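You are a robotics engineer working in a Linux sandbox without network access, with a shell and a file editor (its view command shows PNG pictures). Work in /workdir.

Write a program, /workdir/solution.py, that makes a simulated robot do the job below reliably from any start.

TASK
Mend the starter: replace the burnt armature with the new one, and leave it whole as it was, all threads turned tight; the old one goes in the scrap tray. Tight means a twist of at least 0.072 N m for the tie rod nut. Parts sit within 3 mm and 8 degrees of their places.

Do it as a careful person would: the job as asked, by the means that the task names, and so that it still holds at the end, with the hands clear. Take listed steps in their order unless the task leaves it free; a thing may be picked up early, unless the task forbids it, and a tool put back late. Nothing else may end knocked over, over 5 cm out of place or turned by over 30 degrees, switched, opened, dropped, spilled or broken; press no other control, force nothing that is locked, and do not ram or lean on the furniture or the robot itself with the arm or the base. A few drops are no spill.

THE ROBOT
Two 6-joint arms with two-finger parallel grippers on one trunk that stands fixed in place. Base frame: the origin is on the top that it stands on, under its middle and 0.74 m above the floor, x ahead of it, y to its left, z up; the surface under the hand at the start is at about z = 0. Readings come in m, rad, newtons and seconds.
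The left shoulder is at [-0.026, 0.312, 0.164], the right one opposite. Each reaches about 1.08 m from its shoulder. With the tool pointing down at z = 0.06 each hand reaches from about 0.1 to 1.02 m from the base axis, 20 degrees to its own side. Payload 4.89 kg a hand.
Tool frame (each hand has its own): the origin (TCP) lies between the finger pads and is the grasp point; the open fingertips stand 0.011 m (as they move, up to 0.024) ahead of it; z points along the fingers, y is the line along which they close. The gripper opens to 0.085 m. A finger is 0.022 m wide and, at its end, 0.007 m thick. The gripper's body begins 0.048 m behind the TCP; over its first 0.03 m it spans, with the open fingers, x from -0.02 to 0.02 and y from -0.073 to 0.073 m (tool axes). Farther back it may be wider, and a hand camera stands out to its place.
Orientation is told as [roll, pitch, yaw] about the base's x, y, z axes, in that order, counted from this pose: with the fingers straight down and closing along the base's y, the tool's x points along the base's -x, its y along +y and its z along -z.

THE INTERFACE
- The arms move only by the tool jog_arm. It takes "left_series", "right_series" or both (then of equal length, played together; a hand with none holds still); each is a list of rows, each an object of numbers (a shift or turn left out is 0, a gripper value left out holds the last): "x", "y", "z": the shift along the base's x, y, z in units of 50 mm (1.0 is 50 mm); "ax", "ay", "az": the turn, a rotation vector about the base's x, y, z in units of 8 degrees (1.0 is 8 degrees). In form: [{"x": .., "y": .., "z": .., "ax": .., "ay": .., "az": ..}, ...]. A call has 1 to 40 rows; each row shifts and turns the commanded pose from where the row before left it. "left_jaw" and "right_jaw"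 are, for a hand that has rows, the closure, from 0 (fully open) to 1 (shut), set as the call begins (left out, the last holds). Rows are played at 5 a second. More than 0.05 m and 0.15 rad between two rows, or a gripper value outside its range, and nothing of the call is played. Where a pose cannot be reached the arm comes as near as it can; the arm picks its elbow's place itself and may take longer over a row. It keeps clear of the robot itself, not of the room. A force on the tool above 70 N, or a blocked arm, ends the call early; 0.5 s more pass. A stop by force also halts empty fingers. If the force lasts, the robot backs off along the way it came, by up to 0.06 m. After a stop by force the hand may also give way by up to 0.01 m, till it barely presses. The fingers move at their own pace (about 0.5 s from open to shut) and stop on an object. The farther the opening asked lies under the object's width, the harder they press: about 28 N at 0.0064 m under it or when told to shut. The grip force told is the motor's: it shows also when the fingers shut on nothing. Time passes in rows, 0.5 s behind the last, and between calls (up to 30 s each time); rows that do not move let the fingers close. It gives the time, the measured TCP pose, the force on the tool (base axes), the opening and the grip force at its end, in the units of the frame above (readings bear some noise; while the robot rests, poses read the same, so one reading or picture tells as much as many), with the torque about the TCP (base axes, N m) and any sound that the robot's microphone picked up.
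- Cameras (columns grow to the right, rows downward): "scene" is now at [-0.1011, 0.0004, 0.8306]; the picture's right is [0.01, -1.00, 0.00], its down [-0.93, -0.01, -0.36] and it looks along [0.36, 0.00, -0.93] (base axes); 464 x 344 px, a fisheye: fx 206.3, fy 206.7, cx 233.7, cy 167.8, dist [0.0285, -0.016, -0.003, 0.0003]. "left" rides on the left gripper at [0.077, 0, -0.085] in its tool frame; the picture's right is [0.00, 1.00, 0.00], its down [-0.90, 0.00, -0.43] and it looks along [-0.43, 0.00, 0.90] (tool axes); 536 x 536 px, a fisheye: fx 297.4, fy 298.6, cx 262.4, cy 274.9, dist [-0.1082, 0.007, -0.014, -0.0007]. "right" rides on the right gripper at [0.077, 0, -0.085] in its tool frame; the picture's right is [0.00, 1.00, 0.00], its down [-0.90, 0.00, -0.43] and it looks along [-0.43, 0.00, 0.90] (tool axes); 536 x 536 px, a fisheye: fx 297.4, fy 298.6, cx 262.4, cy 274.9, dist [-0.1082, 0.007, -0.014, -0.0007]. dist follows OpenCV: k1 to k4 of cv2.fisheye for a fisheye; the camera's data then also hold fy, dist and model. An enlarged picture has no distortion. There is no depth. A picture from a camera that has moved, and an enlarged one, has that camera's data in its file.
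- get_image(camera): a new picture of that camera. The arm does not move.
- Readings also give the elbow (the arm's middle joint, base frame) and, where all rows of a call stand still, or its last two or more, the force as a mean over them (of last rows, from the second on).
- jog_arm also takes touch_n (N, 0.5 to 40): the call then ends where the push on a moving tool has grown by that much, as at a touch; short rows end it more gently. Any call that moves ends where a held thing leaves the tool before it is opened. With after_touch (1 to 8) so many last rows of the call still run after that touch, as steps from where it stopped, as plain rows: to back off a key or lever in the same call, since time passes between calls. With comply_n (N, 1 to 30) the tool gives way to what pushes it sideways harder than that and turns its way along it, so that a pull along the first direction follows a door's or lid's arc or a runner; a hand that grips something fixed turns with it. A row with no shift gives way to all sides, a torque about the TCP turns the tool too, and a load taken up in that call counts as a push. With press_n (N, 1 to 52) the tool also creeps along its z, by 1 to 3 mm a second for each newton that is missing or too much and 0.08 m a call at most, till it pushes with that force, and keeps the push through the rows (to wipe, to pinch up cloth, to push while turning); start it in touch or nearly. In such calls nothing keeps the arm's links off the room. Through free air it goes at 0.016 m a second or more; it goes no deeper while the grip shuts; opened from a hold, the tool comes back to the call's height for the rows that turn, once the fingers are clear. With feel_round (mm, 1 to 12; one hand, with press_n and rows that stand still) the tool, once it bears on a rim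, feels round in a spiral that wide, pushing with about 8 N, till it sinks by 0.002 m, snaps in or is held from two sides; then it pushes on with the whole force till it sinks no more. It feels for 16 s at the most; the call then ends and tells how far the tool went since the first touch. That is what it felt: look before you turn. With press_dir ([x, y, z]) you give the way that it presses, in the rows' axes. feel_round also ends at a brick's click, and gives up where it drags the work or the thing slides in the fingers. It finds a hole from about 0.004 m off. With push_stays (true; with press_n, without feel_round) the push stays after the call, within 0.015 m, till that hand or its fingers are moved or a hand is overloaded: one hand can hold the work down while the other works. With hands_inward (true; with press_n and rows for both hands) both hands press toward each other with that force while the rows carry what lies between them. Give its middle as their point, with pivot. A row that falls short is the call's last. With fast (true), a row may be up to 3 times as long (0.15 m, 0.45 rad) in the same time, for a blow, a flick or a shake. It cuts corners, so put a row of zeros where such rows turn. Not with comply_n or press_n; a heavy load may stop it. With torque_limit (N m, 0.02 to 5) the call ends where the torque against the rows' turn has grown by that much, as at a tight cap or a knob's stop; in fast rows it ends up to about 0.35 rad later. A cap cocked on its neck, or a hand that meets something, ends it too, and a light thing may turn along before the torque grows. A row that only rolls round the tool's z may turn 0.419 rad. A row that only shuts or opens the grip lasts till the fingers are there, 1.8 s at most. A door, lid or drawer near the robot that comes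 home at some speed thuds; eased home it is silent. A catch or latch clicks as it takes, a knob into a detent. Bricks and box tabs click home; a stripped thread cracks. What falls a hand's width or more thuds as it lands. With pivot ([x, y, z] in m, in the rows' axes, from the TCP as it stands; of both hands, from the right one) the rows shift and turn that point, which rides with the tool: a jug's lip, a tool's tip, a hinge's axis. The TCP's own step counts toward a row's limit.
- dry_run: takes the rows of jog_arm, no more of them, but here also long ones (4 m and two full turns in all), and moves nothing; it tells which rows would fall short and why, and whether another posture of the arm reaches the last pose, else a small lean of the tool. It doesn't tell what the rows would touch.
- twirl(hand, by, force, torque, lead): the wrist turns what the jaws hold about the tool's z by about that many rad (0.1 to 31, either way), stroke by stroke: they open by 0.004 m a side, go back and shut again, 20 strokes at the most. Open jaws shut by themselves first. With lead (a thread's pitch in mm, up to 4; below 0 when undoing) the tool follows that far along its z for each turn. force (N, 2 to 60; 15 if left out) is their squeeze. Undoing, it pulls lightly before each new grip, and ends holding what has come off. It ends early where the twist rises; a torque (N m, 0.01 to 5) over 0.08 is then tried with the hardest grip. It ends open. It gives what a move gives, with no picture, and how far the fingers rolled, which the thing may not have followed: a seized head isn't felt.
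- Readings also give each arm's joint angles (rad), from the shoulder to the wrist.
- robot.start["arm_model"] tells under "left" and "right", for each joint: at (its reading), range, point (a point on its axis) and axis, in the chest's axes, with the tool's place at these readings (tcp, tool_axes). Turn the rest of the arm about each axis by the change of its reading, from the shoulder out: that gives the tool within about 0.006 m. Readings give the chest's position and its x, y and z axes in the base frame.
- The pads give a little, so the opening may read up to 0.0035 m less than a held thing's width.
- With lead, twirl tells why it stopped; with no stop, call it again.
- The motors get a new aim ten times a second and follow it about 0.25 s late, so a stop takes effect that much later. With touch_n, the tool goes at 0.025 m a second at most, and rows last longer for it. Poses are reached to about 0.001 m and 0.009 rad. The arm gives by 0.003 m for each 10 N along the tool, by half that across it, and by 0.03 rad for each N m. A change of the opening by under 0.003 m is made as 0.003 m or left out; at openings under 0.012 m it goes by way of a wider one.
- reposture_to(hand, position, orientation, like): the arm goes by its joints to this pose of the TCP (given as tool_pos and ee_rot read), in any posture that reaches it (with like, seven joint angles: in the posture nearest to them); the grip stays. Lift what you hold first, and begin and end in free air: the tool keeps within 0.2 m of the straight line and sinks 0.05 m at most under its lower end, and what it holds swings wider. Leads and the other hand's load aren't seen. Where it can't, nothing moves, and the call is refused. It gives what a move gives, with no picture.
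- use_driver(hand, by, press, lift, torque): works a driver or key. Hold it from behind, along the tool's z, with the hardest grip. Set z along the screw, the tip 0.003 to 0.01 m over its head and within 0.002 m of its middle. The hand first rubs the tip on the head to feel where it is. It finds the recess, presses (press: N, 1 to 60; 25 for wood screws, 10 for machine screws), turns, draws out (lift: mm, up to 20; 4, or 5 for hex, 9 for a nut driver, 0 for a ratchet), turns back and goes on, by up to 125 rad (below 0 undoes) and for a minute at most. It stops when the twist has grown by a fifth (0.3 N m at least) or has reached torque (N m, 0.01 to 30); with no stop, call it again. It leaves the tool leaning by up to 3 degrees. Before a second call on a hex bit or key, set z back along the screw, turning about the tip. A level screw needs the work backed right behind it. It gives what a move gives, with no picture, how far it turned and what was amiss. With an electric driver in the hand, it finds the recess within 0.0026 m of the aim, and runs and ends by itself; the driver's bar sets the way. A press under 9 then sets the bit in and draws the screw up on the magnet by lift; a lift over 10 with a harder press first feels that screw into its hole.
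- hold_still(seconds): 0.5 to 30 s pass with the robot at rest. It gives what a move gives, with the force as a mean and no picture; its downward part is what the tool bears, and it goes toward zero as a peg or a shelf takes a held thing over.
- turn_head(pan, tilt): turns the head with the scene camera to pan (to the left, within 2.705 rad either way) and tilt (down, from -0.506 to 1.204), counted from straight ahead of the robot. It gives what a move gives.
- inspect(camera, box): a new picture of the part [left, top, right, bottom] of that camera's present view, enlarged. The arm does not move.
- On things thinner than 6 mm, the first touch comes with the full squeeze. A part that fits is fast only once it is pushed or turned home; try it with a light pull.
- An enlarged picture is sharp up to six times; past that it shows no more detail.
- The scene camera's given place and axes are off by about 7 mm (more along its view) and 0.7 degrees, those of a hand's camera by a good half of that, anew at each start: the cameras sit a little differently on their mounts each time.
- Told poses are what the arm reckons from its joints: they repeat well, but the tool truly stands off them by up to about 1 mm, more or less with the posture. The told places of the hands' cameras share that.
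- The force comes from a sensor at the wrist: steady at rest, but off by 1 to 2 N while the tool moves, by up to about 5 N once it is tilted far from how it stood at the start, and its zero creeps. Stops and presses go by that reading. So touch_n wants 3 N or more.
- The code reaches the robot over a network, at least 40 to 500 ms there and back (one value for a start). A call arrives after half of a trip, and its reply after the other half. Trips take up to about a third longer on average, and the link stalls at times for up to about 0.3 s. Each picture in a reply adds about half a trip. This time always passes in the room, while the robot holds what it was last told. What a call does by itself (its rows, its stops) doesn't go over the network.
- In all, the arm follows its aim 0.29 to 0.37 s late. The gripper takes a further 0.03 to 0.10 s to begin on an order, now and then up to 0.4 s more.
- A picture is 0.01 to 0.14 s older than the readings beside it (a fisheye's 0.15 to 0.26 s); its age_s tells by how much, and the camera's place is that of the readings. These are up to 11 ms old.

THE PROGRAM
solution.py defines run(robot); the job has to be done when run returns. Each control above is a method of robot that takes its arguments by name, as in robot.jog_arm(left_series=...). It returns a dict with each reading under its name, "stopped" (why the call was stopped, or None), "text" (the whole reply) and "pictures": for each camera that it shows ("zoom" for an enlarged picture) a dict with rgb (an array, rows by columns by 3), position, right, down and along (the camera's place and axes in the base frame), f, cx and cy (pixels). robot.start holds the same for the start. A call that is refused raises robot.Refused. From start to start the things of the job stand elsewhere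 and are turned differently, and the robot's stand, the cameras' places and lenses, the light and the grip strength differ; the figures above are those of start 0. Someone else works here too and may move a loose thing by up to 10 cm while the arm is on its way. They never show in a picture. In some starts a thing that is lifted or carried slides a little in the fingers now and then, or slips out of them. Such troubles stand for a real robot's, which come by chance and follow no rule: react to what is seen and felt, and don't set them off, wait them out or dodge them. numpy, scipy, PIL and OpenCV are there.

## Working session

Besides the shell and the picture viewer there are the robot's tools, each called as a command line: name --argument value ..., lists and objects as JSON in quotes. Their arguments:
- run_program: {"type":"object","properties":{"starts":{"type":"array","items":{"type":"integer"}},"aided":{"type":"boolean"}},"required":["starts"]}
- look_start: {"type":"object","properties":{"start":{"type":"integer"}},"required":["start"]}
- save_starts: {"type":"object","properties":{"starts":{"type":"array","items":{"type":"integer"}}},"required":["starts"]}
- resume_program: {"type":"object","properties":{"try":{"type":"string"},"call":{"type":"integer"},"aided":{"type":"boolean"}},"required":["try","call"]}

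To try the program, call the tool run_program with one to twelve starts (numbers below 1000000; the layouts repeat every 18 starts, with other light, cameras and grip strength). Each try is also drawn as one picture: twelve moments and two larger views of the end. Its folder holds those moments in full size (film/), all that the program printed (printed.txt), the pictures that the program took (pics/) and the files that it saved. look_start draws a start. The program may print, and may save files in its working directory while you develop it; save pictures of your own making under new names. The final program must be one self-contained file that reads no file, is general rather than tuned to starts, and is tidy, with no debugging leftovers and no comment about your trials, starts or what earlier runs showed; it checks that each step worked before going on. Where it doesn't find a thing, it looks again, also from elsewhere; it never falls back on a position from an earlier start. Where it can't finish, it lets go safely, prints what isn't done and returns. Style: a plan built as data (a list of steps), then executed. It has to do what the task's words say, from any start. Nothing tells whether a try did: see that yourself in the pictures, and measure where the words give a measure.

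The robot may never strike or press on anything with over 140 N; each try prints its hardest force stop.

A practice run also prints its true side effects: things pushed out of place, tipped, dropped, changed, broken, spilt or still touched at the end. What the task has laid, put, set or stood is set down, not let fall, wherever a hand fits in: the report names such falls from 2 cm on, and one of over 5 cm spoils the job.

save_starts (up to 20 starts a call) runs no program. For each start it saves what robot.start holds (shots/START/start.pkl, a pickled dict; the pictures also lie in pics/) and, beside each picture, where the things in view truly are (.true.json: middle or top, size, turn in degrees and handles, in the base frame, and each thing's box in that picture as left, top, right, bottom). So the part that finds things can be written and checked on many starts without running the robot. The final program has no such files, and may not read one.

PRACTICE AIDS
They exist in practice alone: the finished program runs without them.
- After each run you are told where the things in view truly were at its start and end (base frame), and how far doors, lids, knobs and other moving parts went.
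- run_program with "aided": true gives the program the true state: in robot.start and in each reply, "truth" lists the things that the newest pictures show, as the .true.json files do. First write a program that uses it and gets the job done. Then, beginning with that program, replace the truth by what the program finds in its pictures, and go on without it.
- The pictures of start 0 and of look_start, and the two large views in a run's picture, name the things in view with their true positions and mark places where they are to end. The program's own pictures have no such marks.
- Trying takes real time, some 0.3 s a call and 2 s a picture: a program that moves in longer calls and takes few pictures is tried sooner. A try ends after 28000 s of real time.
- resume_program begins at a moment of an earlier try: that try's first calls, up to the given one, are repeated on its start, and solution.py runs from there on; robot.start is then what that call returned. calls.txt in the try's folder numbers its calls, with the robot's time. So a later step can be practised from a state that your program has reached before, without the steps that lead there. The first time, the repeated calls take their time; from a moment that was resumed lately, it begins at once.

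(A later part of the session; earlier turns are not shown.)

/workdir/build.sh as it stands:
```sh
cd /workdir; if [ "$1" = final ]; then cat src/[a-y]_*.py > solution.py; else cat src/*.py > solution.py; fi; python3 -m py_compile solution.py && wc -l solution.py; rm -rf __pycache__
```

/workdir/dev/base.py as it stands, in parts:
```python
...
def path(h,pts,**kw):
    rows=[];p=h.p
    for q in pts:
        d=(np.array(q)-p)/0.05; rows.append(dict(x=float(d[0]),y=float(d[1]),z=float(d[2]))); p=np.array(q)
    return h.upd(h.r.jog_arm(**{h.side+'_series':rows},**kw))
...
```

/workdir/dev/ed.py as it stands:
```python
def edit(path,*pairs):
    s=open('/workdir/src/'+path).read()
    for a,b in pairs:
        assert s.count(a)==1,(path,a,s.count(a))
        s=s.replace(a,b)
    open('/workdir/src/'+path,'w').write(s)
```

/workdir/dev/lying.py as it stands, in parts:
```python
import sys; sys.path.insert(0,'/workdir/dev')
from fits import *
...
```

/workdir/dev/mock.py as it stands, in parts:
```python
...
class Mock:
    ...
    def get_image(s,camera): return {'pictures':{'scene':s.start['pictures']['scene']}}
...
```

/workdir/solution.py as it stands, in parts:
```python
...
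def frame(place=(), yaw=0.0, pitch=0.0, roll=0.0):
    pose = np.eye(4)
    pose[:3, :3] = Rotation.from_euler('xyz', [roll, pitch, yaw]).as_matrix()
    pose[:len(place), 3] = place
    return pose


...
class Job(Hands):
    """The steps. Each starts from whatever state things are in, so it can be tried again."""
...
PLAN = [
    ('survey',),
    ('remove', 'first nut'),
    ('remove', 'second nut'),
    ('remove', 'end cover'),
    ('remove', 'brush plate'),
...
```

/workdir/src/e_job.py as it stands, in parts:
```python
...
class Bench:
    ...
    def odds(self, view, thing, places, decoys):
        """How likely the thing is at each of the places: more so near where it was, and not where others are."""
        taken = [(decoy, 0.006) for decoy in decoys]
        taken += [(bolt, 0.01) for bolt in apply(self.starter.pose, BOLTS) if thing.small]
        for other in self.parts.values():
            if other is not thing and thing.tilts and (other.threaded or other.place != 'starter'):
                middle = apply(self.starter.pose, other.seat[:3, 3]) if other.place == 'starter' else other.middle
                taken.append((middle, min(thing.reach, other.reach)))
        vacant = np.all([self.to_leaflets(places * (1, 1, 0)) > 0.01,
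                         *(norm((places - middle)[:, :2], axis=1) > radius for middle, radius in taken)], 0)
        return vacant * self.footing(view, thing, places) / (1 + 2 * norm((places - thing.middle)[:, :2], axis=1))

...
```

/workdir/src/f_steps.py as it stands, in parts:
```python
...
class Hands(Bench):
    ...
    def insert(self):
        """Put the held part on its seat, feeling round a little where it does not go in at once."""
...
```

```bash
cd /workdir; sed -n '465,512p' runs/027_start71/log.txt | cut -c1-175 | grep -v "r70\|r50"; grep -n -E "===|!!!" runs/027_start71/log.txt | sed -n '/fit .*brush/,$p' | cut -c1-150; grep -n "refine brush" runs/027_start71/log.txt | tail -12; grep -n -B12 "refine brush" runs/027_start71/log.txt | grep "r8 " | awk '{print $1,$6,$7,$8,$10,$12}' | sort -k6 -n -r | head -12
```

```text
#397 t920 line_up<straddle<take jog_arm series=1 [224.3 -12.3 60.3 y-54.6 l0.2] F[-0.2, 0.8, 1.0] Mz0.0 w0.0765 g0.1
#398 t923 straddle<take<fit jog_arm series=12,ouch_n=5 [224.8 -12.6 25.3 y-54.6 l0.2] F[0.1, 1.1, 0.3] Mz-0.01 w0.0765 g0.1
#399 t924 line_up<straddle<take jog_arm series=1 [224.8 -12.6 25.4 y-54.6 l0.2] F[0.1, 0.8, 0.9] Mz0.0 w0.0765 g0.1
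#400 t926 jaws<grasp<take<fit jog_arm series=3,ft_jaw=0.406 [224.7 -12.2 25.5 y-54.6 l0.1] F[0.2, 0.7, 0.8] Mz-0.01 w0.0558 g21.2
#401 t935 grasp<take<fit jog_arm series=40,ouch_n=6.0 [224.1 -11.7 181.3 y-54.6 l0.2] F[-0.2, 1.3, 0.3] Mz-0.03 w0.0558 g21.1
#403 t938 travel<insert<fit jog_arm series=8 [255.8 -235.0 181.8 y-90.3 l0.4] F[0.1, 1.4, 0.2] Mz-0.02 w0.05 g0.1 STOP stopped in row 8 (left hand): the held thing left the to
!!! fit: the left arm was stopped: stopped in row 8 (left hand): the held thing left the tool; the commanded pose is now the measured one
#404 t939 recover hold_still econds=1 [255.8 -234.8 181.7 y-90.2 l0.3] F[0.2, 1.2, 0.7] Mz-0.02 w0.05 g0.1
#405 t941 jaws<recover jog_arm series=3,ft_jaw=0.294 [255.8 -234.8 181.7 y-90.2 l0.3] F[0.5, 1.2, 0.1] Mz-0.01 w0.0598 g0.0
#406 t942 recover jog_arm series=3 [255.7 -234.6 197.0 y-90.2 l0.3] F[0.7, 1.2, 0.4] Mz-0.03 w0.0598 g0.1
#407 t943 recover jog_arm series=1 [255.7 -234.6 196.9 y-90.2 l0.3] F[0.4, 1.3, 0.4] Mz-0.02 w0.0598 g0.1
#409 t946 travel<look<hunt jog_arm series=7 [312.6 -291.3 269.8 y-45.0 l0.4] F[0.2, 1.1, 0.7] Mz-0.02 w0.0598 g0.0
#410 t947 picture<look<hunt<find hold_still econds=0.5 [312.6 -291.3 269.8 y-45.1 l0.3] F[0.2, 1.4, 0.6] Mz-0.02 w0.0598 g0.0
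#411 t0 picture<look<hunt<find inspect camera=left,box=[160, 44, 362, 246]
   search brush plate r1 [255.7 -237.6 3.0 y91.6 l0.0] score 0.47 cpu 0.0
   search brush plate r1 [253.6 -234.0 9.0 y59.4 l180.0] score 0.65 cpu 0.0
   search brush plate r1 [254.9 -235.1 90.0 y46.7 l0.0] score 0.64 cpu 0.0
   search brush plate r1 [254.9 -235.1 102.0 y91.8 l180.0] score 0.67 cpu 0.0
   search brush plate r1 [254.9 -234.4 99.0 y46.7 l0.0] score 0.48 cpu 0.1
   search brush plate r1 [253.5 -233.7 111.0 y123.9 l180.0] score 0.44 cpu 0.1
   search brush plate r1 [253.5 -235.1 107.0 y119.4 l0.0] score 0.41 cpu 0.0
   search brush plate r1 [250.7 -233.7 125.0 y76.5 l180.0] score 0.42 cpu 0.0
#413 t978 travel<look<examine jog_arm series=3 [313.2 -290.6 185.7 y-43.4 l0.1] F[0.3, 1.7, 1.3] Mz0.01 w0.0598 g0.0
#414 t980 picture<look<examine<find hold_still econds=0.5 [313.2 -290.6 185.8 y-43.5 l0.2] F[0.6, 1.6, 1.2] Mz0.0 w0.0598 g0.1
#415 t0 picture<look<examine<find inspect camera=left,box=[194, 70, 328, 204]
   search brush plate r8 [253.9 -235.1 93.0 y73.7 l0.0] score 0.48 cpu 0.4
   search brush plate r1 [254.6 -235.1 90.0 y77.8 l0.0] score 0.54 cpu 0.1
   search brush plate r8 [250.9 -232.1 105.0 y79.7 l180.0] score 0.49 cpu 0.2
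   search brush plate r1 [250.9 -232.1 105.0 y77.7 l180.0] score 0.42 cpu 0.1
   search brush plate r8 [252.9 -235.1 100.0 y70.7 l0.0] score 0.41 cpu 0.4
   search brush plate r1 [252.9 -235.1 97.0 y72.8 l0.0] score 0.38 cpu 0.1
   search brush plate r8 [251.9 -231.1 112.0 y67.7 l180.0] score 0.45 cpu 0.2
   search brush plate r1 [251.9 -230.4 109.0 y69.8 l180.0] score 0.41 cpu 0.1
   refine brush plate [254.5 -234.9 90.0 y77.4 l0.0]  
#417 t983 travel<look<hunt jog_arm series=3 [312.1 -290.4 269.6 y-44.6 l0.3] F[0.5, 1.5, 1.2] Mz-0.02 w0.0598 g0.0
#418 t984 picture<look<hunt<find hold_still econds=0.5 [311.9 -290.7 269.9 y-44.6 l0.2] F[0.4, 1.4, 1.1] Mz-0.02 w0.0598 g0.0
#419 t0 picture<look<hunt<find inspect camera=left,box=[160, 43, 363, 246]
   search brush plate r1 [260.0 -226.8 3.0 y95.9 l0.0] score 0.47 cpu 0.0
404:=== STEP fit ['brush plate']
425:!!! fit: the brush plate is no longer there
471:!!! fit: the left arm was stopped: stopped in row 8 (left hand): the held thing left the tool; the commanded pose is now the measured one
1488:!!! fit: the left arm has no room to take the brush plate
2553:!!! fit: the right arm fell short
2604:!!! fit: the right arm was stopped: stopped in row 7 (right hand): the held thing left the tool; the commanded pose is now the measured one
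2693:!!! fit: the brush plate has slipped
2771:=== STEP fit ['end cover']
2878:=== STEP run_down ['first nut']
2991:=== STEP run_down ['second nut']
3089:=== STEP tighten ['first nut']
3115:=== STEP tighten ['second nut']
3168:=== STEP withdraw []
3171:!!! The starter is mended and the burnt armature is in the scrap tray.
2589:   refine brush plate [264.2 -69.1 12.0 y-63.9 l180.0]  
2595:   refine brush plate [265.5 -71.1 12.0 y-66.0 l180.0]  
2627:   refine brush plate [273.3 -89.0 15.0 y-64.3 l180.0]  
2632:   refine brush plate [274.1 -88.9 15.0 y-64.3 l180.0]  
2636:   refine brush plate [273.5 -89.2 15.0 y-60.2 l180.0]  
2642:   refine brush plate [271.0 -89.9 12.0 y-62.2 l180.0]  
2671:   refine brush plate [287.0 -97.5 6.0 y20.4 l0.0]  
2681:   refine brush plate [286.9 -97.3 6.0 y22.2 l0.0]  
2687:   refine brush plate [286.6 -97.2 6.7 y22.4 l0.0]  
2716:   refine brush plate [279.7 -88.0 3.0 y15.1 l0.0]  
2726:   refine brush plate [279.6 -87.9 3.0 y15.2 l0.0]  
2732:   refine brush plate [279.8 -87.3 0.0 y15.5 l0.0]  
2588- [264.2 -69.0 12.0 l180.0] 0.90
2584- [264.1 -68.8 12.0 l180.0] 0.89
2725- [279.7 -88.0 3.0 l0.0] 0.87
2663- [286.8 -97.9 6.0 l0.0] 0.86
2708- [280.0 -88.1 6.0 l0.0] 0.84
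2680- [287.0 -97.5 6.0 l0.0] 0.84
2631- [274.0 -89.0 15.0 l180.0] 0.84
457- [224.9 -12.1 3.0 l0.0] 0.83
2621- [273.5 -88.8 18.0 l180.0] 0.83
2579- [264.5 -68.8 12.0 l180.0] 0.83
440- [225.2 -13.0 6.0 l0.0] 0.82
2635- [273.4 -88.9 15.0 l180.0] 0.79
```

```bash
cd /workdir; python3 - <<'E'
import sys; sys.path.insert(0,'/workdir/dev')
from ed import edit
edit('e_job.py',
('''        taken = [(decoy, 0.006) for decoy in decoys]
''','''        taken = [(decoy, 0.015 if thing.flat else 0.006) for decoy in decoys]
        taken += [(self.starter.middle, 0.045)] * bool(thing.flat and places[0, 2] < 0.05)
'''))
E
grep -E "refine (first|second) nut|refine end cover" runs/027_start70/log.txt | tail -8; sed -n '244,256p' runs/027_start70/log.txt | cut -c1-140; grep -n "" runs/027_start70/calls.txt | sed -n '234,244p' | cut -c1-120; grep -E "refine (first|second) nut" runs/026_start5/log.txt | tail -8;  grep -n "" runs/026_start5/calls.txt | sed -n '428,438p' | cut -c1-120; ls runs/026_start5 runs/027_start70
```

```text
   refine first nut [305.0 -396.0 129.3 y59.5 l0.0]  
   refine first nut [304.7 -395.9 132.8 y59.5 l0.0]  
   refine first nut [277.0 -166.9 0.0 y18.4 l0.0]  
   refine second nut [305.0 -474.1 127.8 y90.5 l0.0]  
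   refine second nut [304.6 -474.0 129.9 y111.8 l0.0]  
   refine second nut [304.4 -474.1 132.9 y102.7 l0.0]  
   refine second nut [240.8 -190.2 0.0 y10.1 l0.0]  
   refine end cover [166.2 -191.4 0.0 y-146.9 l0.0]  
#230 t657 line_up<straddle<take jog_arm series=1 [304.7 -436.3 117.7 y-90.1 l0.2] F[0.8, -0.8, 0.7] Mz0.01 w0.0762 g0.1
#231 t658 line_up<straddle<take jog_arm series=1 [305.3 -435.2 117.7 y-90.1 l0.2] F[0.1, -1.1, 0.2] Mz0.0 w0.0762 g0.0
#232 t659 line_up<straddle<take jog_arm series=1 [304.9 -436.1 118.7 y-90.1 l0.2] F[0.3, -1.3, -0.1] Mz0.01 w0.0762 g0.1
#233 t661 jaws<grasp<take<set_aside jog_arm series=3,ht_jaw=0.406 [304.2 -435.5 118.9 y-90.1 l0.2] F[-0.2, -0.8, 0.3] Mz-0.01 w0.0558 g20.7
#234 t665 grasp<take<set_aside jog_arm series=16,ouch_n=6.0 [304.5 -435.6 181.2 y-90.1 l0.2] F[-0.4, -0.6, -0.7] Mz-0.01 w0.0558 g20.2
#235 t668 travel<descend<put_down jog_arm series=32 [218.7 -332.3 180.5 y-3.2 l0.4] F[0.0, -0.9, -0.6] Mz0.01 w0.0493 g0.0 STOP stopped in r
!!! remove: the right arm was stopped: stopped in row 12 (right hand): the held thing left the tool; the commanded pose is now the measured 
#236 t670 recover hold_still econds=1 [218.8 -332.4 180.6 y-3.4 l0.3] F[0.3, -1.2, -0.6] Mz0.0 w0.0493 g0.1
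#237 t671 jaws<recover jog_arm series=3,ht_jaw=0.302 [218.8 -332.4 180.6 y-3.4 l0.3] F[0.3, -1.0, -0.6] Mz0.0 w0.0592 g0.1
#238 t673 recover jog_arm series=3 [218.7 -332.3 195.4 y-3.4 l0.3] F[-0.1, -0.9, -0.4] Mz-0.01 w0.0592 g0.0
#239 t674 recover jog_arm series=1 [218.7 -332.3 195.2 y-3.4 l0.3] F[-0.1, -1.0, -0.5] Mz-0.01 w0.0592 g0.0
#241 t676 travel<look<hunt jog_arm series=3 [298.9 -332.7 270.0 y0.2 l0.1] F[0.0, -1.0, -0.1] Mz-0.01 w0.0592 g0.1
#242 t677 picture<look<hunt<find hold_still econds=0.5 [298.7 -332.7 269.9 y0.2 l0.2] F[-0.3, -0.9, -0.1] Mz0.0 w0.0592 g0.1
234:234 665.0 s jog_arm
235:235 668.1 s jog_arm
236:236 669.8 s hold_still
237:237 671.4 s jog_arm
238:238 672.8 s jog_arm
239:239 673.8 s jog_arm
240:240 674.1 s dry_run
241:241 675.5 s jog_arm
242:242 676.7 s hold_still
243:243 676.9 s inspect
244:244 689.1 s dry_run
   refine first nut [354.3 -345.3 128.6 y89.3 l0.0]  
   refine first nut [354.0 -345.1 130.7 y76.8 l0.0]  
   refine first nut [354.1 -344.9 133.1 y76.2 l0.0]  
   refine first nut [371.6 -202.4 0.0 y103.9 l0.0]  
   refine second nut [354.6 -422.7 128.2 y90.8 l0.0]  
   refine second nut [354.3 -423.0 130.9 y60.3 l0.0]  
   refine second nut [354.3 -423.0 133.4 y61.8 l0.0]  
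   refine second nut [334.1 -225.8 0.0 y-2.5 l0.0]  
428:428 1083.9 s jog_arm
429:429 1087.6 s jog_arm
430:430 1095.2 s jog_arm
431:431 1096.9 s jog_arm
432:432 1100.4 s jog_arm
433:433 1100.9 s dry_run
434:434 1105.8 s jog_arm
435:435 1107.0 s hold_still
436:436 1107.2 s inspect
437:437 1109.7 s dry_run
438:438 1110.9 s hold_still
runs/026_start5:
calls.txt
film
film.png
fits.pkl
log.txt
pics
printed.txt
solution.py

runs/027_start70:
calls.txt
film
film.png
fits.pkl
log.txt
pics
printed.txt
solution.py
```

```bash
cd /workdir; cat > dev/probe_edge.py <<'E'


_CASE = {0: dict(loose={'first nut': (.277, -.1669, 18), 'second nut': (.2408, -.1902, 10), 'end cover': (.1662, -.1914, -147), 'brush plate': (.2188, -.3324, 0)}, lost='brush plate', first=4, last=5, gone=()),
         1: dict(loose={'first nut': (.3716, -.2024, 104), 'second nut': (.3341, -.2258, -2), 'end cover': (.313, -.196, -147)}, lost='end cover', first=8, last=9, gone=('burnt armature',))}
_K = []
def _before(self):
    for name in _K[0]['loose']: self.parts[name].place = 'hand'
    for name in _K[0]['gone']: self.parts[name].place = 'tray'; self.parts['new armature'].place = 'starter'
def _after(self):
    for name, (x, y, yaw) in _K[0]['loose'].items():
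        p = self.parts[name]; p.place = 'loose'; p.pose = frame((x, y), np.radians(yaw)); p.lost = name == _K[0]['lost']
Job.before, Job.after = _before, _after
_run2 = run
def run(robot):
    _K.append(_CASE[int(robot.start['time'] > 1000)])
    robot.start['pictures'] = {s: robot.get_image(camera=s)['pictures'][s] for s in ('left', 'right')}
    PLAN[:] = [('before',), ('survey',), ('after',), *PLAN[_K[0]['first']:_K[0]['last']]]
    _run2(robot)
E
bash build.sh; cat dev/probe_edge.py >> solution.py; python3 dev/mock.py 8
```

```text
1629 solution.py
8 OK left real sim 1548 cpu 31 lean 35 tray room 20.0 lean 30-0 [(-0.1, 0.02), (-0.14, 0.05), (-0.16, 0.12), (0.12, 0.11)]  {('fit', 'new armature'): ('left', np.float64(-0.014), array([ 0.35, -0.14,  0.06]))}
```

```bash
cd /workdir; cat /tmp/runmock.sh; ls -la /tmp/mock* 2>/dev/null; cat /tmp/mock*.txt 2>/dev/null | cut -c1-260 | head -40
```

```text
cd /workdir; (OMP_NUM_THREADS=1 python3 dev/mock.py 0 1 2 3 4 5 6 7 8 > /tmp/a.txt 2>&1 & OMP_NUM_THREADS=1 python3 dev/mock.py 9 10 11 12 13 14 15 16 17 > /tmp/b.txt 2>&1; wait); cat /tmp/a.txt /tmp/b.txt | uniq | cut -c1-330
```

resume_program --try "027_start70" --call 239 --aided true

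```text
start 70: the program ran to its end; ended at 765 s after 66 calls; force stops 0; side effects: none; picture: runs/028_start70/film.png
truly, at the start (base frame, m): new armature middle [0.307, -0.309, 0.054], turned -8.0 degrees; brush plate middle [0.305, -0.435, 0.099], turned -90.0 degrees; end cover middle [0.305, -0.435, 0.118], turned -90.0 degrees; tie rod nut middle [0.305, -0.396, 0.134], turned -90.0 degrees; tie rod nut middle [0.305, -0.474, 0.134], turned -90.0 degrees; scrap top [0.318, -0.61, 0.004], turned -98.0 degrees; thrust collar middle [0.41, -0.023, 0.022], turned -90.0 degrees; bronze bush middle [0.405, 0.038, 0.02], turned -90.0 degrees; thrust collar middle [0.41, -0.085, 0.022], turned -90.0 degrees; small splined gear middle [0.32, 0.03, 0.019], turned -90.0 degrees; black gear middle [0.327, -0.065, 0.019], turned -90.0 degrees; gearbox mainshaft middle [0.315, 0.15, 0.104], turned -90.0 degrees; scrap tray middle [0.318, -0.61, 0.02], turned -98.0 degrees; seal sleeve middle [0.23, 0.025, 0.017], turned -90.0 degrees; shaft nut middle [0.23, -0.055, 0.018], turned -90.0 degrees; mainshaft leaflet middle [0.609, 0.15, 0.133], turned -90.0 degrees
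truly, at the end (base frame, m): new armature middle [0.307, -0.309, 0.054], turned -8.0 degrees; brush plate middle [0.229, -0.33, 0.006], turned -14.0 degrees; end cover middle [0.167, -0.191, 0.014], turned 33.0 degrees; tie rod nut middle [0.278, -0.167, 0.006], turned -155.0 degrees; tie rod nut middle [0.241, -0.19, 0.006], turned -96.0 degrees; burnt armature middle [0.305, -0.435, 0.067], turned -90.0 degrees; scrap top [0.318, -0.61, 0.004], turned -98.0 degrees; starter case middle [0.305, -0.435, 0.071], turned -90.0 degrees; armature stand middle [0.39, -0.24, 0.015], turned -90.0 degrees; starter motor leaflet middle [0.567, -0.438, 0.133], turned -92.0 degrees; scrap tray middle [0.318, -0.61, 0.02], turned -98.0 degrees; thrust collar middle [0.41, -0.085, 0.022], turned -90.0 degrees; black gear middle [0.327, -0.065, 0.019], turned -90.0 degrees; shaft nut middle [0.23, -0.055, 0.018], turned -90.0 degrees; gearbox mainshaft middle [0.315, 0.15, 0.104], turned -90.0 degrees; thrust collar middle [0.41, -0.023, 0.022], turned -90.0 degrees
The starter is mended and the burnt armature is in the scrap tray.
```

```bash
cd /workdir; sed -n '/STEP remove/,$p' runs/028_start70/log.txt | cut -c1-190; cat /tmp/a.txt /tmp/b.txt | uniq | cut -c1-250
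```

```text
=== STEP remove ['brush plate']
#41 t725 travel<look<hunt jog_arm series=13 [298.3 -332.7 269.5 y0.0 l0.2] F[0.3, -1.5, 0.4] Mz-0.01 w0.0853 g0.0
#42 t726 picture<look<hunt<find hold_still econds=0.5 [298.1 -332.9 269.7 y-0.1 l0.2] F[0.1, -1.4, 0.2] Mz0.0 w0.0853 g0.0
#43 t0 picture<look<hunt<find inspect camera=right,box=[159, 42, 366, 249]
   search brush plate r70 [222.6 -347.7 0.0 y-0.0 l0.0] score 0.13 cpu 0.4
   search brush plate r70 [225.8 -345.6 28.0 y-102.2 l90.0] score 0.60 cpu 0.6
   search brush plate r2 [226.0 -345.7 28.0 y-104.5 l90.0] score 0.65 cpu 0.1
   search brush plate r70 [257.0 -326.7 12.0 y-0.1 l180.0] score 0.16 cpu 0.1
#45 t729 travel<look<examine jog_arm series=3 [301.8 -371.8 185.8 y-14.6 l0.2] F[0.4, -0.5, 0.2] Mz0.0 w0.0853 g0.1
#46 t730 picture<look<examine<find hold_still econds=0.5 [301.7 -371.7 186.1 y-14.5 l0.1] F[0.3, -0.5, 0.3] Mz0.0 w0.0853 g0.0
#47 t0 picture<look<examine<find inspect camera=right,box=[217, 91, 312, 186]
   search brush plate r8 [228.5 -344.5 3.0 y-71.5 l0.0] score 0.10 cpu 0.2
   search brush plate r8 [226.1 -344.7 31.0 y-105.2 l90.0] score 0.58 cpu 0.2
   search brush plate r1 [226.0 -345.4 31.0 y-104.1 l90.0] score 0.62 cpu 0.1
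   search brush plate r8 [223.5 -355.5 15.0 y-14.5 l180.0] score 0.13 cpu 0.1
   search brush plate r8 [228.5 -344.5 10.0 y-71.5 l0.0] score 0.10 cpu 0.2
   search brush plate r8 [227.1 -345.7 38.0 y-105.2 l90.0] score 0.52 cpu 0.3
   search brush plate r1 [226.3 -345.7 35.0 y-104.1 l90.0] score 0.54 cpu 0.1
   search brush plate r8 [223.5 -356.5 22.0 y-14.5 l180.0] score 0.14 cpu 0.1
   refine brush plate [225.8 -345.6 31.0 y-104.4 l90.0]  
#49 t734 travel<look<topple jog_arm series=5 [280.9 -407.8 185.8 y-45.3 l0.0] F[0.7, -0.7, 0.4] Mz0.0 w0.0853 g0.0
#50 t735 picture<look<topple<settle hold_still econds=0.5 [281.0 -407.8 185.8 y-45.2 l0.1] F[0.7, -0.9, 0.4] Mz0.01 w0.0853 g0.0
#51 t0 picture<look<topple<settle inspect camera=right,box=[172, 50, 356, 234]
#53 t740 travel<topple<settle jog_arm series=17,ht_jaw=0.976 [218.7 -378.7 180.7 y76.0 l20.2] F[-0.6, -0.7, -0.5] Mz-0.02 w0.002 g0.1
#54 t746 topple<settle<locate jog_arm series=28,ouch_n=4 [218.7 -379.0 68.6 y75.4 l19.8] F[-0.6, -0.7, 0.5] Mz-0.01 w0.002 g0.0
#55 t752 topple<settle<locate jog_arm series=27,ouch_n=5 [229.3 -328.3 69.0 y75.5 l20.0] F[-1.2, -0.6, 0.5] Mz0.01 w0.002 g0.0
   TRUE brush plate [0.229, -0.33] y-14.0 l0 z0.0
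#56 t756 topple<settle<locate jog_arm series=12 [229.0 -327.7 180.0 y75.5 l20.0] F[-1.4, -0.6, -0.3] Mz0.02 w0.002 g0.1
#58 t759 travel<look<hunt jog_arm series=11 [316.0 -307.9 270.3 y-0.0 l0.3] F[-0.8, -0.8, -0.1] Mz-0.01 w0.002 g0.1
#59 t760 picture<look<hunt<find hold_still econds=0.5 [316.1 -307.9 270.4 y-0.0 l0.2] F[-0.5, -0.9, 0.0] Mz0.0 w0.002 g0.1
#60 t0 picture<look<hunt<find inspect camera=right,box=[159, 42, 366, 249]
   search brush plate r70 [227.8 -330.8 0.0 y-14.4 l0.0] score 0.74 cpu 0.4
   search brush plate r2 [228.5 -330.1 3.0 y-14.4 l0.0] score 0.84 cpu 0.1
   search brush plate r70 [277.8 -365.4 28.0 y93.8 l90.0] score 0.32 cpu 0.6
   search brush plate r2 [279.0 -364.7 25.0 y91.5 l90.0] score 0.25 cpu 0.0
   search brush plate r70 [227.8 -332.7 12.0 y-0.0 l180.0] score 0.67 cpu 0.1
   search brush plate r2 [228.5 -330.6 15.0 y-0.0 l180.0] score 0.65 cpu 0.0
#62 t764 travel<look<examine jog_arm series=3 [306.3 -349.9 186.4 y-14.3 l0.3] F[0.4, -0.2, 0.0] Mz0.02 w0.002 g0.1
#63 t765 picture<look<examine<find hold_still econds=0.5 [306.3 -349.9 186.3 y-14.4 l0.3] F[0.4, -0.1, 0.2] Mz0.01 w0.002 g0.0
#64 t0 picture<look<examine<find inspect camera=right,box=[221, 95, 310, 184]
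   search brush plate r8 [229.5 -330.1 6.0 y-14.4 l0.0] score 0.88 cpu 0.3
   search brush plate r1 [229.5 -330.8 6.0 y-14.4 l0.0] score 0.88 cpu 0.1
   search brush plate r8 [239.6 -330.9 34.0 y-148.2 l90.0] score 0.23 cpu 0.2
   search brush plate r8 [229.5 -331.1 18.0 y-14.4 l180.0] score 0.77 cpu 0.1
   search brush plate r1 [228.8 -331.1 15.0 y-14.4 l180.0] score 0.71 cpu 0.1
   search brush plate r8 [229.5 -331.1 13.0 y-14.4 l0.0] score 0.68 cpu 0.2
   search brush plate r1 [229.5 -331.1 10.0 y-14.4 l0.0] score 0.69 cpu 0.1
   search brush plate r8 [220.4 -326.9 41.0 y-59.2 l90.0] score 0.23 cpu 0.2
   search brush plate r8 [229.5 -331.1 25.0 y-14.4 l180.0] score 0.66 cpu 0.1
   search brush plate r1 [229.5 -331.1 22.0 y-14.4 l180.0] score 0.63 cpu 0.1
   refine brush plate [229.5 -330.8 6.0 y-14.1 l0.0]  
!!! The starter is mended and the burnt armature is in the scrap tray.
0 OK left real sim 1966 cpu 48 lean 55 tray room 20.0 lean 30-0 newMl newTl bruTl endMl endTl firMl firTl secTl  {('fit', 'new armature'): ('left', np.float64(-0.014), array([ 0.19, -0.2 ,  0.06])), ('fit', 'brush plate'): ('left', -1.0, array([ 0.22
1 OK left real sim 1994 cpu 51 lean 55 tray room 20.0 lean 30-0 newMl newTl bruTl endMl endTl firMl firTl secMl secTl  {('fit', 'new armature'): ('left', np.float64(-0.014), array([ 0.25, -0.05,  0.06])), ('fit', 'brush plate'): ('left', -1.0, array(
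2 OK left real sim 1945 cpu 51 lean 55 tray room 20.0 lean 30-0 newMl newTl bruTl endTl firMl firTl secMl secTl  {('fit', 'new armature'): ('left', np.float64(-0.014), array([ 0.2 , -0.21,  0.06])), ('fit', 'brush plate'): ('left', -1.0, array([ 0.33
3 OK left real sim 2135 cpu 65 lean 55 tray room 20.0 lean 30-0 newTl bruMl bruTl endMl endTl firMl firTl secMl secTl  {('fit', 'new armature'): ('left', np.float64(-0.015), array([ 0.25, -0.08,  0.07])), ('fit', 'brush plate'): ('left', -1.0, array(
4 OK left real sim 2234 cpu 122 lean 55 tray room 17.7 lean 42-24 bruMl bruTl endMl endTl firMl firTl secMl secTl  {('fit', 'brush plate'): ('left', -1.0, array([ 0.06, -0.18,  0.04])), ('fit', 'end cover'): ('left', np.float64(-0.015), array([ 0.24,
5 OK right real sim 2225 cpu 70 lean 55 tray room 20.0 lean 30-0 newMr newTr bruMr bruTr endMr endTr firMr firTr secMr secTr ['starter motor leaflet'] {('fit', 'new armature'): ('right', np.float64(-0.014), array([ 0.18, -0.17,  0.06])), ('fit', 'bru
6 OK left real sim 1952 cpu 44 lean 55 tray room 20.0 lean 30-0 newTl bruTl endMl endTl firMl firTl secTl  {('fit', 'new armature'): ('left', np.float64(-0.014), array([ 0.29, -0.1 ,  0.07])), ('fit', 'brush plate'): ('left', -1.0, array([ 0.2 , -0.2
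7 OK left real sim 2034 cpu 54 lean 55 tray room 20.0 lean 30-0 newMl newTl bruTl endMl endTl firMl firTl secMl secTl  {('fit', 'new armature'): ('left', np.float64(-0.015), array([0.48, 0.04, 0.07])), ('fit', 'brush plate'): ('left', -1.0, array([ 0
8 OK left real sim 2088 cpu 53 lean 55 tray room 20.0 lean 30-0 newTl bruMl bruTl endTl firMl firTl secTl  {('fit', 'new armature'): ('left', np.float64(-0.014), array([ 0.35, -0.14,  0.06])), ('fit', 'brush plate'): ('left', -1.0, array([ 0.3 , -0.0
9 OK left real sim 1917 cpu 61 lean 55 tray room 20.0 lean 30-0 newMl newTl bruTl endTl firMl firTl secTl ['scrap tray'] {('fit', 'new armature'): ('left', np.float64(-0.014), array([ 0.07, -0.16,  0.06])), ('fit', 'brush plate'): ('left', -1.0, arra
10 OK left real sim 2281 cpu 149 lean 55 tray room 20.0 lean 42-24 newMl newTl bruMl bruTl endMl endTl firMl firTl secTl  {('fit', 'new armature'): ('left', np.float64(-0.014), array([ 0.04, -0.18,  0.07])), ('fit', 'brush plate'): ('left', -1.0, arr
11 OK left real sim 2238 cpu 155 lean 55 tray room 11.5 lean 42-24 newTl bruMl bruTl endMl endTl firMl firTl secTl  {('fit', 'new armature'): ('left', np.float64(-0.015), array([ 0.16, -0.16,  0.07])), ('fit', 'brush plate'): ('left', -1.0, array([ 0
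12 OK left real sim 1936 cpu 46 lean 55 tray room 20.0 lean 30-0 newTl bruTl endMl endTl firMl firTl secTl  {('fit', 'new armature'): ('left', np.float64(-0.014), array([ 0.12, -0.17,  0.07])), ('fit', 'brush plate'): ('left', -1.0, array([ 0.39, -0.
13 OK left real sim 2026 cpu 61 lean 55 tray room 20.0 lean 30-0 newTl bruMl bruTl endTl firMl firTl secTl  {('fit', 'new armature'): ('left', np.float64(-0.014), array([ 0.37, -0.09,  0.07])), ('fit', 'brush plate'): ('left', -1.0, array([ 0.33, -0.
14 OK left real sim 2130 cpu 62 lean 55 tray room 20.0 lean 30-0 newMl newTl bruMl bruTl endMl endTl firMl firTl secTl  {('fit', 'new armature'): ('left', np.float64(-0.014), array([ 0.19, -0.17,  0.06])), ('fit', 'brush plate'): ('left', -1.0, array
15 OK left real sim 2072 cpu 51 lean 55 tray room 20.0 lean 30-12 newMl newTl bruTl endMl endTl firMl firTl secTl  {('fit', 'new armature'): ('left', np.float64(-0.014), array([ 0.04, -0.18,  0.07])), ('fit', 'brush plate'): ('left', -1.0, array([ 0.
16 OK right real sim 2228 cpu 63 lean 55 tray room 20.0 lean 30-0 newMr newTr bruMr bruTr endMr endTr firMr firTr secMr secTr ['starter motor leaflet'] {('fit', 'new armature'): ('right', np.float64(-0.015), array([ 0.27, -0.28,  0.07])), ('fit', 'br
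17 OK left real sim 2106 cpu 64 lean 55 tray room 20.0 lean 30-0 newTl bruMl bruTl endMl endTl firMl firTl secMl secTl  {('fit', 'new armature'): ('left', np.float64(-0.014), array([ 0.37, -0.26,  0.06])), ('fit', 'brush plate'): ('left', -1.0, array
```

resume_program --try "026_start5" --call 432 --aided true

```text
start 5: the program ran to its end; ended at 1384 s after 185 calls; force stops 0; side effects: none; picture: runs/029_start5/film.png
truly, at the start (base frame, m): new armature middle [0.464, -0.311, 0.054], turned 141.0 degrees; brush plate middle [0.355, -0.385, 0.099], turned -90.0 degrees; end cover middle [0.355, -0.385, 0.118], turned -90.0 degrees; tie rod nut middle [0.355, -0.346, 0.134], turned -90.0 degrees; tie rod nut middle [0.355, -0.424, 0.134], turned -90.0 degrees; scrap top [0.35, -0.57, 0.004], turned -93.0 degrees; black gear middle [0.377, -0.015, 0.019], turned -90.0 degrees; thrust collar middle [0.46, -0.035, 0.022], turned -90.0 degrees; thrust collar middle [0.46, 0.027, 0.022], turned -90.0 degrees; starter case middle [0.355, -0.385, 0.071], turned -90.0 degrees; shaft nut middle [0.28, -0.005, 0.018], turned -90.0 degrees; small splined gear middle [0.37, 0.08, 0.019], turned -90.0 degrees; bronze bush middle [0.455, 0.088, 0.02], turned -90.0 degrees; armature stand middle [0.44, -0.19, 0.015], turned -90.0 degrees; seal sleeve middle [0.28, 0.075, 0.017], turned -90.0 degrees; scrap tray middle [0.35, -0.57, 0.02], turned -93.0 degrees
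truly, at the end (base frame, m): new armature middle [0.355, -0.385, 0.067], turned 52.0 degrees; brush plate middle [0.354, -0.384, 0.099], turned 0.0 degrees; end cover middle [0.355, -0.384, 0.119], turned 91.0 degrees; tie rod nut middle [0.372, -0.202, 0.006], turned -82.0 degrees; tie rod nut middle [0.337, -0.228, 0.006], turned -168.0 degrees; burnt armature middle [0.346, -0.558, 0.024], turned 27.0 degrees; scrap top [0.351, -0.573, 0.004], turned -93.0 degrees; starter case middle [0.355, -0.385, 0.071], turned -90.0 degrees; scrap tray middle [0.351, -0.573, 0.02], turned -93.0 degrees; starter motor leaflet middle [0.629, -0.448, 0.133], turned -94.0 degrees; armature stand middle [0.44, -0.19, 0.015], turned -90.0 degrees; gearbox mainshaft middle [0.365, 0.2, 0.104], turned -90.0 degrees; small splined gear middle [0.37, 0.08, 0.019], turned -90.0 degrees; seal sleeve middle [0.28, 0.075, 0.017], turned -90.0 degrees; bronze bush middle [0.455, 0.088, 0.02], turned -90.0 degrees; double sliding gear middle [0.37, 0.32, 0.029], turned -90.0 degrees
The starter is mended and the burnt armature is in the scrap tray.
```

```bash
cd /workdir; ls -la --time-style=full-iso runs/029_start5 runs/028_start70 | cut -c24-120; sed -n '/STEP fit/,$p' runs/029_start5/log.txt | grep -v "search\|hold_still\|line_up" | cut -c1-185 | head -90
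```

```text
ent    4096 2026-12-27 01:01:19.388906716 +0000 .
ent    4096 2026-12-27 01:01:59.744908419 +0000 ..
ent    6059 1970-01-01 00:00:00.000000000 +0000 calls.txt
ent    4096 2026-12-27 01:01:19.336906714 +0000 film
ent 1265409 1970-01-01 00:00:00.000000000 +0000 film.png
ent  524071 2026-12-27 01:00:26.956705967 +0000 fits.pkl
ent    9433 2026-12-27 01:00:26.956904505 +0000 log.txt
ent    4096 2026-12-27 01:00:25.503475868 +0000 pics
ent      67 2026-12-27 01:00:26.956904505 +0000 printed.txt
ent   85445 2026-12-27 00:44:27.875964780 +0000 solution.py



ent    4096 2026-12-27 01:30:20.392980149 +0000 .
ent    4096 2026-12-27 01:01:59.744908419 +0000 ..
ent   12693 1970-01-01 00:00:00.000000000 +0000 calls.txt
ent    4096 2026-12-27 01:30:20.332980147 +0000 film
ent 1236127 1970-01-01 00:00:00.000000000 +0000 film.png
ent 1411363 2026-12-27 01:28:46.067381175 +0000 fits.pkl
ent   31917 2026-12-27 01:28:46.068976171 +0000 log.txt
ent    4096 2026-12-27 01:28:45.606652305 +0000 pics
ent      67 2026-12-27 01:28:46.068976171 +0000 printed.txt
ent   85445 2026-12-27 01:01:59.752185710 +0000 solution.py
=== STEP fit ['end cover']
#42 t1157 travel<look<hunt jog_arm series=13 [393.1 -196.9 269.7 y-0.1 l0.2] F[0.5, 0.2, -0.5] Mz-0.01 w0.0847 g0.0
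#44 t0 picture<look<hunt<find inspect camera=right,box=[159, 44, 365, 250]
#46 t1162 travel<look<examine jog_arm series=6 [408.6 -99.8 185.6 y42.6 l0.2] F[-0.3, 0.4, 0.0] Mz0.0 w0.0847 g0.1
#48 t0 picture<look<examine<find inspect camera=right,box=[189, 70, 333, 214]
   refine end cover [358.3 -165.6 26.0 y133.5 l90.0]  
#50 t1169 travel<look<topple jog_arm series=6 [428.5 -156.1 186.5 y0.3 l0.3] F[0.2, 0.5, -0.4] Mz-0.01 w0.0847 g0.1
#52 t0 picture<look<topple<settle inspect camera=right,box=[171, 54, 356, 239]
#54 t1173 travel<topple<settle jog_arm series=6,ht_jaw=0.976 [324.7 -130.2 180.4 y43.2 l0.4] F[0.4, 0.3, -0.5] Mz0.0 w0.0017 g0.0
#55 t1180 topple<settle<locate jog_arm series=29,ouch_n=4 [324.8 -129.6 67.7 y43.5 l0.2] F[0.1, 0.4, -0.1] Mz0.0 w0.0017 g0.1
#56 t1186 topple<settle<locate jog_arm series=26,ouch_n=5 [360.8 -168.8 67.7 y43.5 l0.2] F[-0.2, 0.4, -0.4] Mz-0.01 w0.0017 g0.1
   TRUE end cover [0.38, -0.197] y-153.0 l0 z0.0; tie rod nut [0.372, -0.202] y-82.0 l0 z0.0
#57 t1189 topple<settle<locate jog_arm series=12 [360.5 -168.7 180.3 y43.5 l0.2] F[0.2, 0.3, -0.9] Mz-0.02 w0.0017 g0.1
#59 t1192 travel<look<hunt jog_arm series=6 [460.7 -188.9 269.8 y0.3 l0.1] F[-0.3, 0.4, -0.5] Mz-0.01 w0.0017 g0.1
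#61 t0 picture<look<hunt<find inspect camera=right,box=[158, 43, 364, 249]
#63 t1196 travel<look<examine jog_arm series=4 [450.5 -161.6 186.9 y25.3 l0.1] F[0.6, 0.2, 0.3] Mz0.01 w0.0017 g0.0
#65 t0 picture<look<examine<find inspect camera=right,box=[192, 74, 330, 212]
   refine end cover [378.5 -196.2 -3.0 y-153.4 l0.0]  
#67 t1205 travel<look<examine jog_arm series=16 [354.8 -464.2 184.9 y-89.5 l0.5] F[0.4, 1.1, -0.7] Mz0.01 w0.0017 g0.0
#69 t0 picture<look<examine<find inspect camera=right,box=[143, 26, 386, 269]
   refine starter [354.0 -383.9 0.0 y90.2 l0.0]  
#71 t1211 travel<look<examine jog_arm series=16 [449.1 -160.2 186.0 y26.5 l0.4] F[-0.3, 0.4, -0.3] Mz-0.01 w0.0017 g0.1
#73 t0 picture<look<examine<find inspect camera=right,box=[186, 71, 334, 219]
   refine end cover [379.1 -197.3 -3.0 y-153.4 l0.0]  
#75 t1215 travel<sight<take jog_arm series=3,ht_jaw=0.0 [373.6 -200.2 180.9 y26.4 l0.2] F[0.1, 0.8, -0.2] Mz-0.01 w0.0853 g0.1
#76 t1217 travel<sight<take jog_arm series=4 [373.6 -199.2 61.0 y26.9 l0.1] F[0.2, 0.6, -0.3] Mz0.01 w0.0853 g0.0
#78 t0 picture<sight<take<fit inspect camera=right,box=[157, 181, 366, 390]
   refine end cover [379.3 -196.7 0.0 y-153.3 l0.0]  
#81 t1223 straddle<take<fit jog_arm series=12,ouch_n=5 [374.2 -199.3 28.2 y26.9 l0.0] F[0.0, 0.3, 0.0] Mz0.0 w0.0853 g0.1
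#82 t1225 jaws<grasp<take<fit jog_arm series=3,ht_jaw=0.382 [374.2 -199.2 28.3 y26.9 l0.1] F[0.2, 0.4, 0.3] Mz0.01 w0.0581 g17.5
   TRUE end cover [0.379, -0.196] y-153.0 l0 z0.0
#83 t1234 grasp<take<fit jog_arm series=40,ouch_n=6.0 [373.8 -199.6 183.9 y26.9 l0.1] F[-0.3, 0.4, -2.2] Mz-0.01 w0.0581 g17.4
   TRUE end cover [0.379, -0.197] y-153.0 l0 z0.156
#85 t1238 travel<insert<fit jog_arm series=16 [355.1 -378.5 185.5 y-89.7 l0.3] F[-0.1, 1.3, -1.3] Mz0.0 w0.0581 g17.7
   TRUE end cover [0.355, -0.384] y90.0 l0 z0.157
#87 t0 picture<starter_has_moved<insert<fit inspect camera=right,box=[190, 127, 331, 268]
#89 t0 picture<check_hold<_check_hold<descend inspect camera=right,box=[143, 194, 382, 433]
   refine held end cover [354.6 -380.8 165.2 y-90.8 l0.8] slip [2.6 -0.5 -1.8 y-1.1 l1.1] 
   HOLD [5.6 0.0 -28.3 y179.8 l0.0] -> [8.4 -0.6 -30.0 y178.6 l1.1]
   TRUE end cover [0.354, -0.382] y91.0 l1 z0.157
   TRUE end cover [0.355, -0.381] y91.0 l1 z0.157
#92 t1246 descend<insert<fit jog_arm series=6,ouch_n=5.0 [354.3 -376.4 164.1 y-88.2 l1.0] F[-0.2, 0.4, -1.1] Mz-0.01 w0.0581 g16.9
   TRUE end cover [0.354, -0.382] y92.0 l1 z0.135
#93 t1250 lower<insert<fit jog_arm series=40,ouch_n=5.0 [354.3 -376.8 154.9 y-88.2 l1.0] F[-0.6, -0.1, 0.2] Mz-0.03 w0.0581 g17.5 STOP stopped in row 13 (right hand): the force on the t
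   TRUE end cover [0.354, -0.382] y92.0 l0 z0.126
#94 t1251 insert<fit jog_arm series=3 [354.2 -376.4 163.7 y-88.1 l1.0] F[0.2, 0.8, -1.8] Mz-0.01 w0.0581 g18.0
   TRUE end cover [0.354, -0.382] y92.0 l0 z0.135
   TRUE end cover [0.354, -0.382] y92.0 l0 z0.136
#96 t0 picture<check_hold<_check_hold<insert inspect camera=right,box=[144, 200, 379, 435]
   refine held end cover [354.1 -375.4 146.3 y-87.6 l0.7] slip [-0.6 -0.1 0.7 y0.5 l0.3] 
   TRUE end cover [0.356, -0.381] y92.0 l0 z0.136
#99 t1259 lower<insert<fit jog_arm series=40,ouch_n=5.0 [355.5 -376.0 155.1 y-88.1 l0.9] F[-0.5, 0.6, 0.4] Mz0.02 w0.0581 g17.7 STOP stopped in row 13 (right hand): the force on the too
   TRUE end cover [0.356, -0.382] y92.0 l0 z0.127
#100 t1260 insert<fit jog_arm series=3 [355.1 -375.8 164.1 y-88.1 l1.0] F[-0.2, 0.5, -1.2] Mz-0.03 w0.0581 g17.6
   TRUE end cover [0.355, -0.381] y92.0 l0 z0.136
#102 t0 picture<check_hold<_check_hold<insert inspect camera=right,box=[144, 199, 379, 434]
   refine held end cover [355.0 -374.8 146.4 y-87.6 l0.4] slip [-0.8 -0.0 0.8 y0.5 l0.7] 
   TRUE end cover [0.356, -0.38] y92.0 l0 z0.135
   TRUE end cover [0.354, -0.38] y92.0 l0 z0.136
   TRUE end cover [0.356, -0.38] y92.0 l0 z0.136
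#107 t1270 lower<insert<fit jog_arm series=40,ouch_n=5.0 [355.3 -374.9 155.3 y-88.1 l1.0] F[0.2, 0.4, 0.1] Mz0.02 w0.0581 g17.9 STOP stopped in row 13 (right hand): the force on the too
   TRUE end cover [0.356, -0.38] y92.0 l0 z0.127
#108 t1272 insert<fit jog_arm series=3 [354.9 -375.0 164.0 y-88.1 l1.0] F[-0.4, 0.6, -1.7] Mz-0.03 w0.0581 g18.1
   TRUE end cover [0.355, -0.38] y92.0 l0 z0.136
#110 t0 picture<check_hold<_check_hold<insert inspect camera=right,box=[144, 199, 379, 434]
   refine held end cover [354.8 -374.0 146.3 y-87.6 l0.4] slip [-0.7 -0.1 0.8 y0.5 l0.7] 
   TRUE end cover [0.354, -0.381] y92.0 l0 z0.136
#113 t1279 lower<insert<fit jog_arm series=40,ouch_n=5.0 [353.8 -375.2 155.0 y-88.1 l1.0] F[0.3, 0.5, 0.4] Mz0.01 w0.0581 g17.7 STOP stopped in row 12 (right hand): the force on the too
   TRUE end cover [0.354, -0.381] y92.0 l0 z0.127
#114 t1280 insert<fit jog_arm series=3 [353.5 -375.3 164.3 y-88.1 l1.0] F[0.2, 0.7, -1.8] Mz-0.02 w0.0581 g17.4
#116 t0 picture<check_hold<_check_hold<insert inspect camera=right,box=[144, 199, 379, 434]
   refine held end cover [353.2 -374.8 146.0 y-88.1 l0.6] slip [-0.1 -0.2 0.2 y0.1 l1.7] 
#119 t1288 lower<insert<fit jog_arm series=40,ouch_n=5.0 [353.9 -376.4 154.9 y-88.1 l1.0] F[0.2, 0.0, 0.3] Mz0.0 w0.0581 g17.6 STOP stopped in row 13 (right hand): the force on the tool
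#120 t1290 insert<fit jog_arm series=3 [353.3 -376.4 164.2 y-88.1 l1.0] F[0.2, 0.7, -1.9] Mz-0.02 w0.0581 g17.7
#122 t0 picture<check_hold<_check_hold<insert inspect camera=right,box=[144, 199, 379, 434]
   refine held end cover [353.3 -375.8 146.1 y-88.0 l0.2] slip [-0.3 0.0 0.4 y0.1 l0.9] 
#125 t1297 lower<insert<fit jog_arm series=40,ouch_n=5.0 [354.4 -377.7 153.8 y-88.1 l0.9] F[-0.2, 0.1, -0.2] Mz-0.01 w0.0581 g17.3 STOP stopped in row 14 (right hand): the force on the 
   TRUE end cover [0.355, -0.383] y92.0 l0 z0.126
#126 t1299 insert<fit jog_arm series=3 [353.9 -377.1 164.6 y-88.1 l1.0] F[-0.3, 0.5, -1.8] Mz-0.01 w0.0581 g17.1
   TRUE end cover [0.354, -0.383] y92.0 l0 z0.136
#128 t0 picture<check_hold<_check_hold<insert inspect camera=right,box=[144, 199, 379, 434]
   refine held end cover [353.9 -377.0 146.2 y-88.2 l0.2] slip [0.2 -0.1 0.0 y-0.1 l0.8] 
   TRUE end cover [0.355, -0.382] y92.0 l0 z0.136
#130 t1305 lower<insert<fit jog_arm series=40,ouch_n=5.0 [355.0 -377.4 154.3 y-88.2 l0.8] F[0.2, -0.9, -0.5] Mz0.0 w0.0581 g18.3 STOP stopped in row 14 (right hand): the force on the to
#131 t1307 insert<fit jog_arm series=3 [354.5 -377.2 164.2 y-88.2 l0.9] F[-0.6, 0.3, -1.9] Mz-0.02 w0.0581 g17.5
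#133 t0 picture<check_hold<_check_hold<insert inspect camera=right,box=[144, 199, 379, 434]
   refine held end cover [354.5 -376.5 146.2 y-88.0 l0.4] slip [-0.4 -0.0 0.5 y0.2 l1.2] 
   TRUE end cover [0.356, -0.382] y92.0 l0 z0.136
   TRUE end cover [0.357, -0.381] y92.0 l0 z0.136
#137 t1315 lower<insert<fit jog_arm series=40,ouch_n=5.0 [356.1 -375.5 155.1 y-88.2 l0.8] F[0.4, 0.9, 0.3] Mz0.01 w0.0581 g17.9 STOP stopped in row 12 (right hand): the force on the too
```

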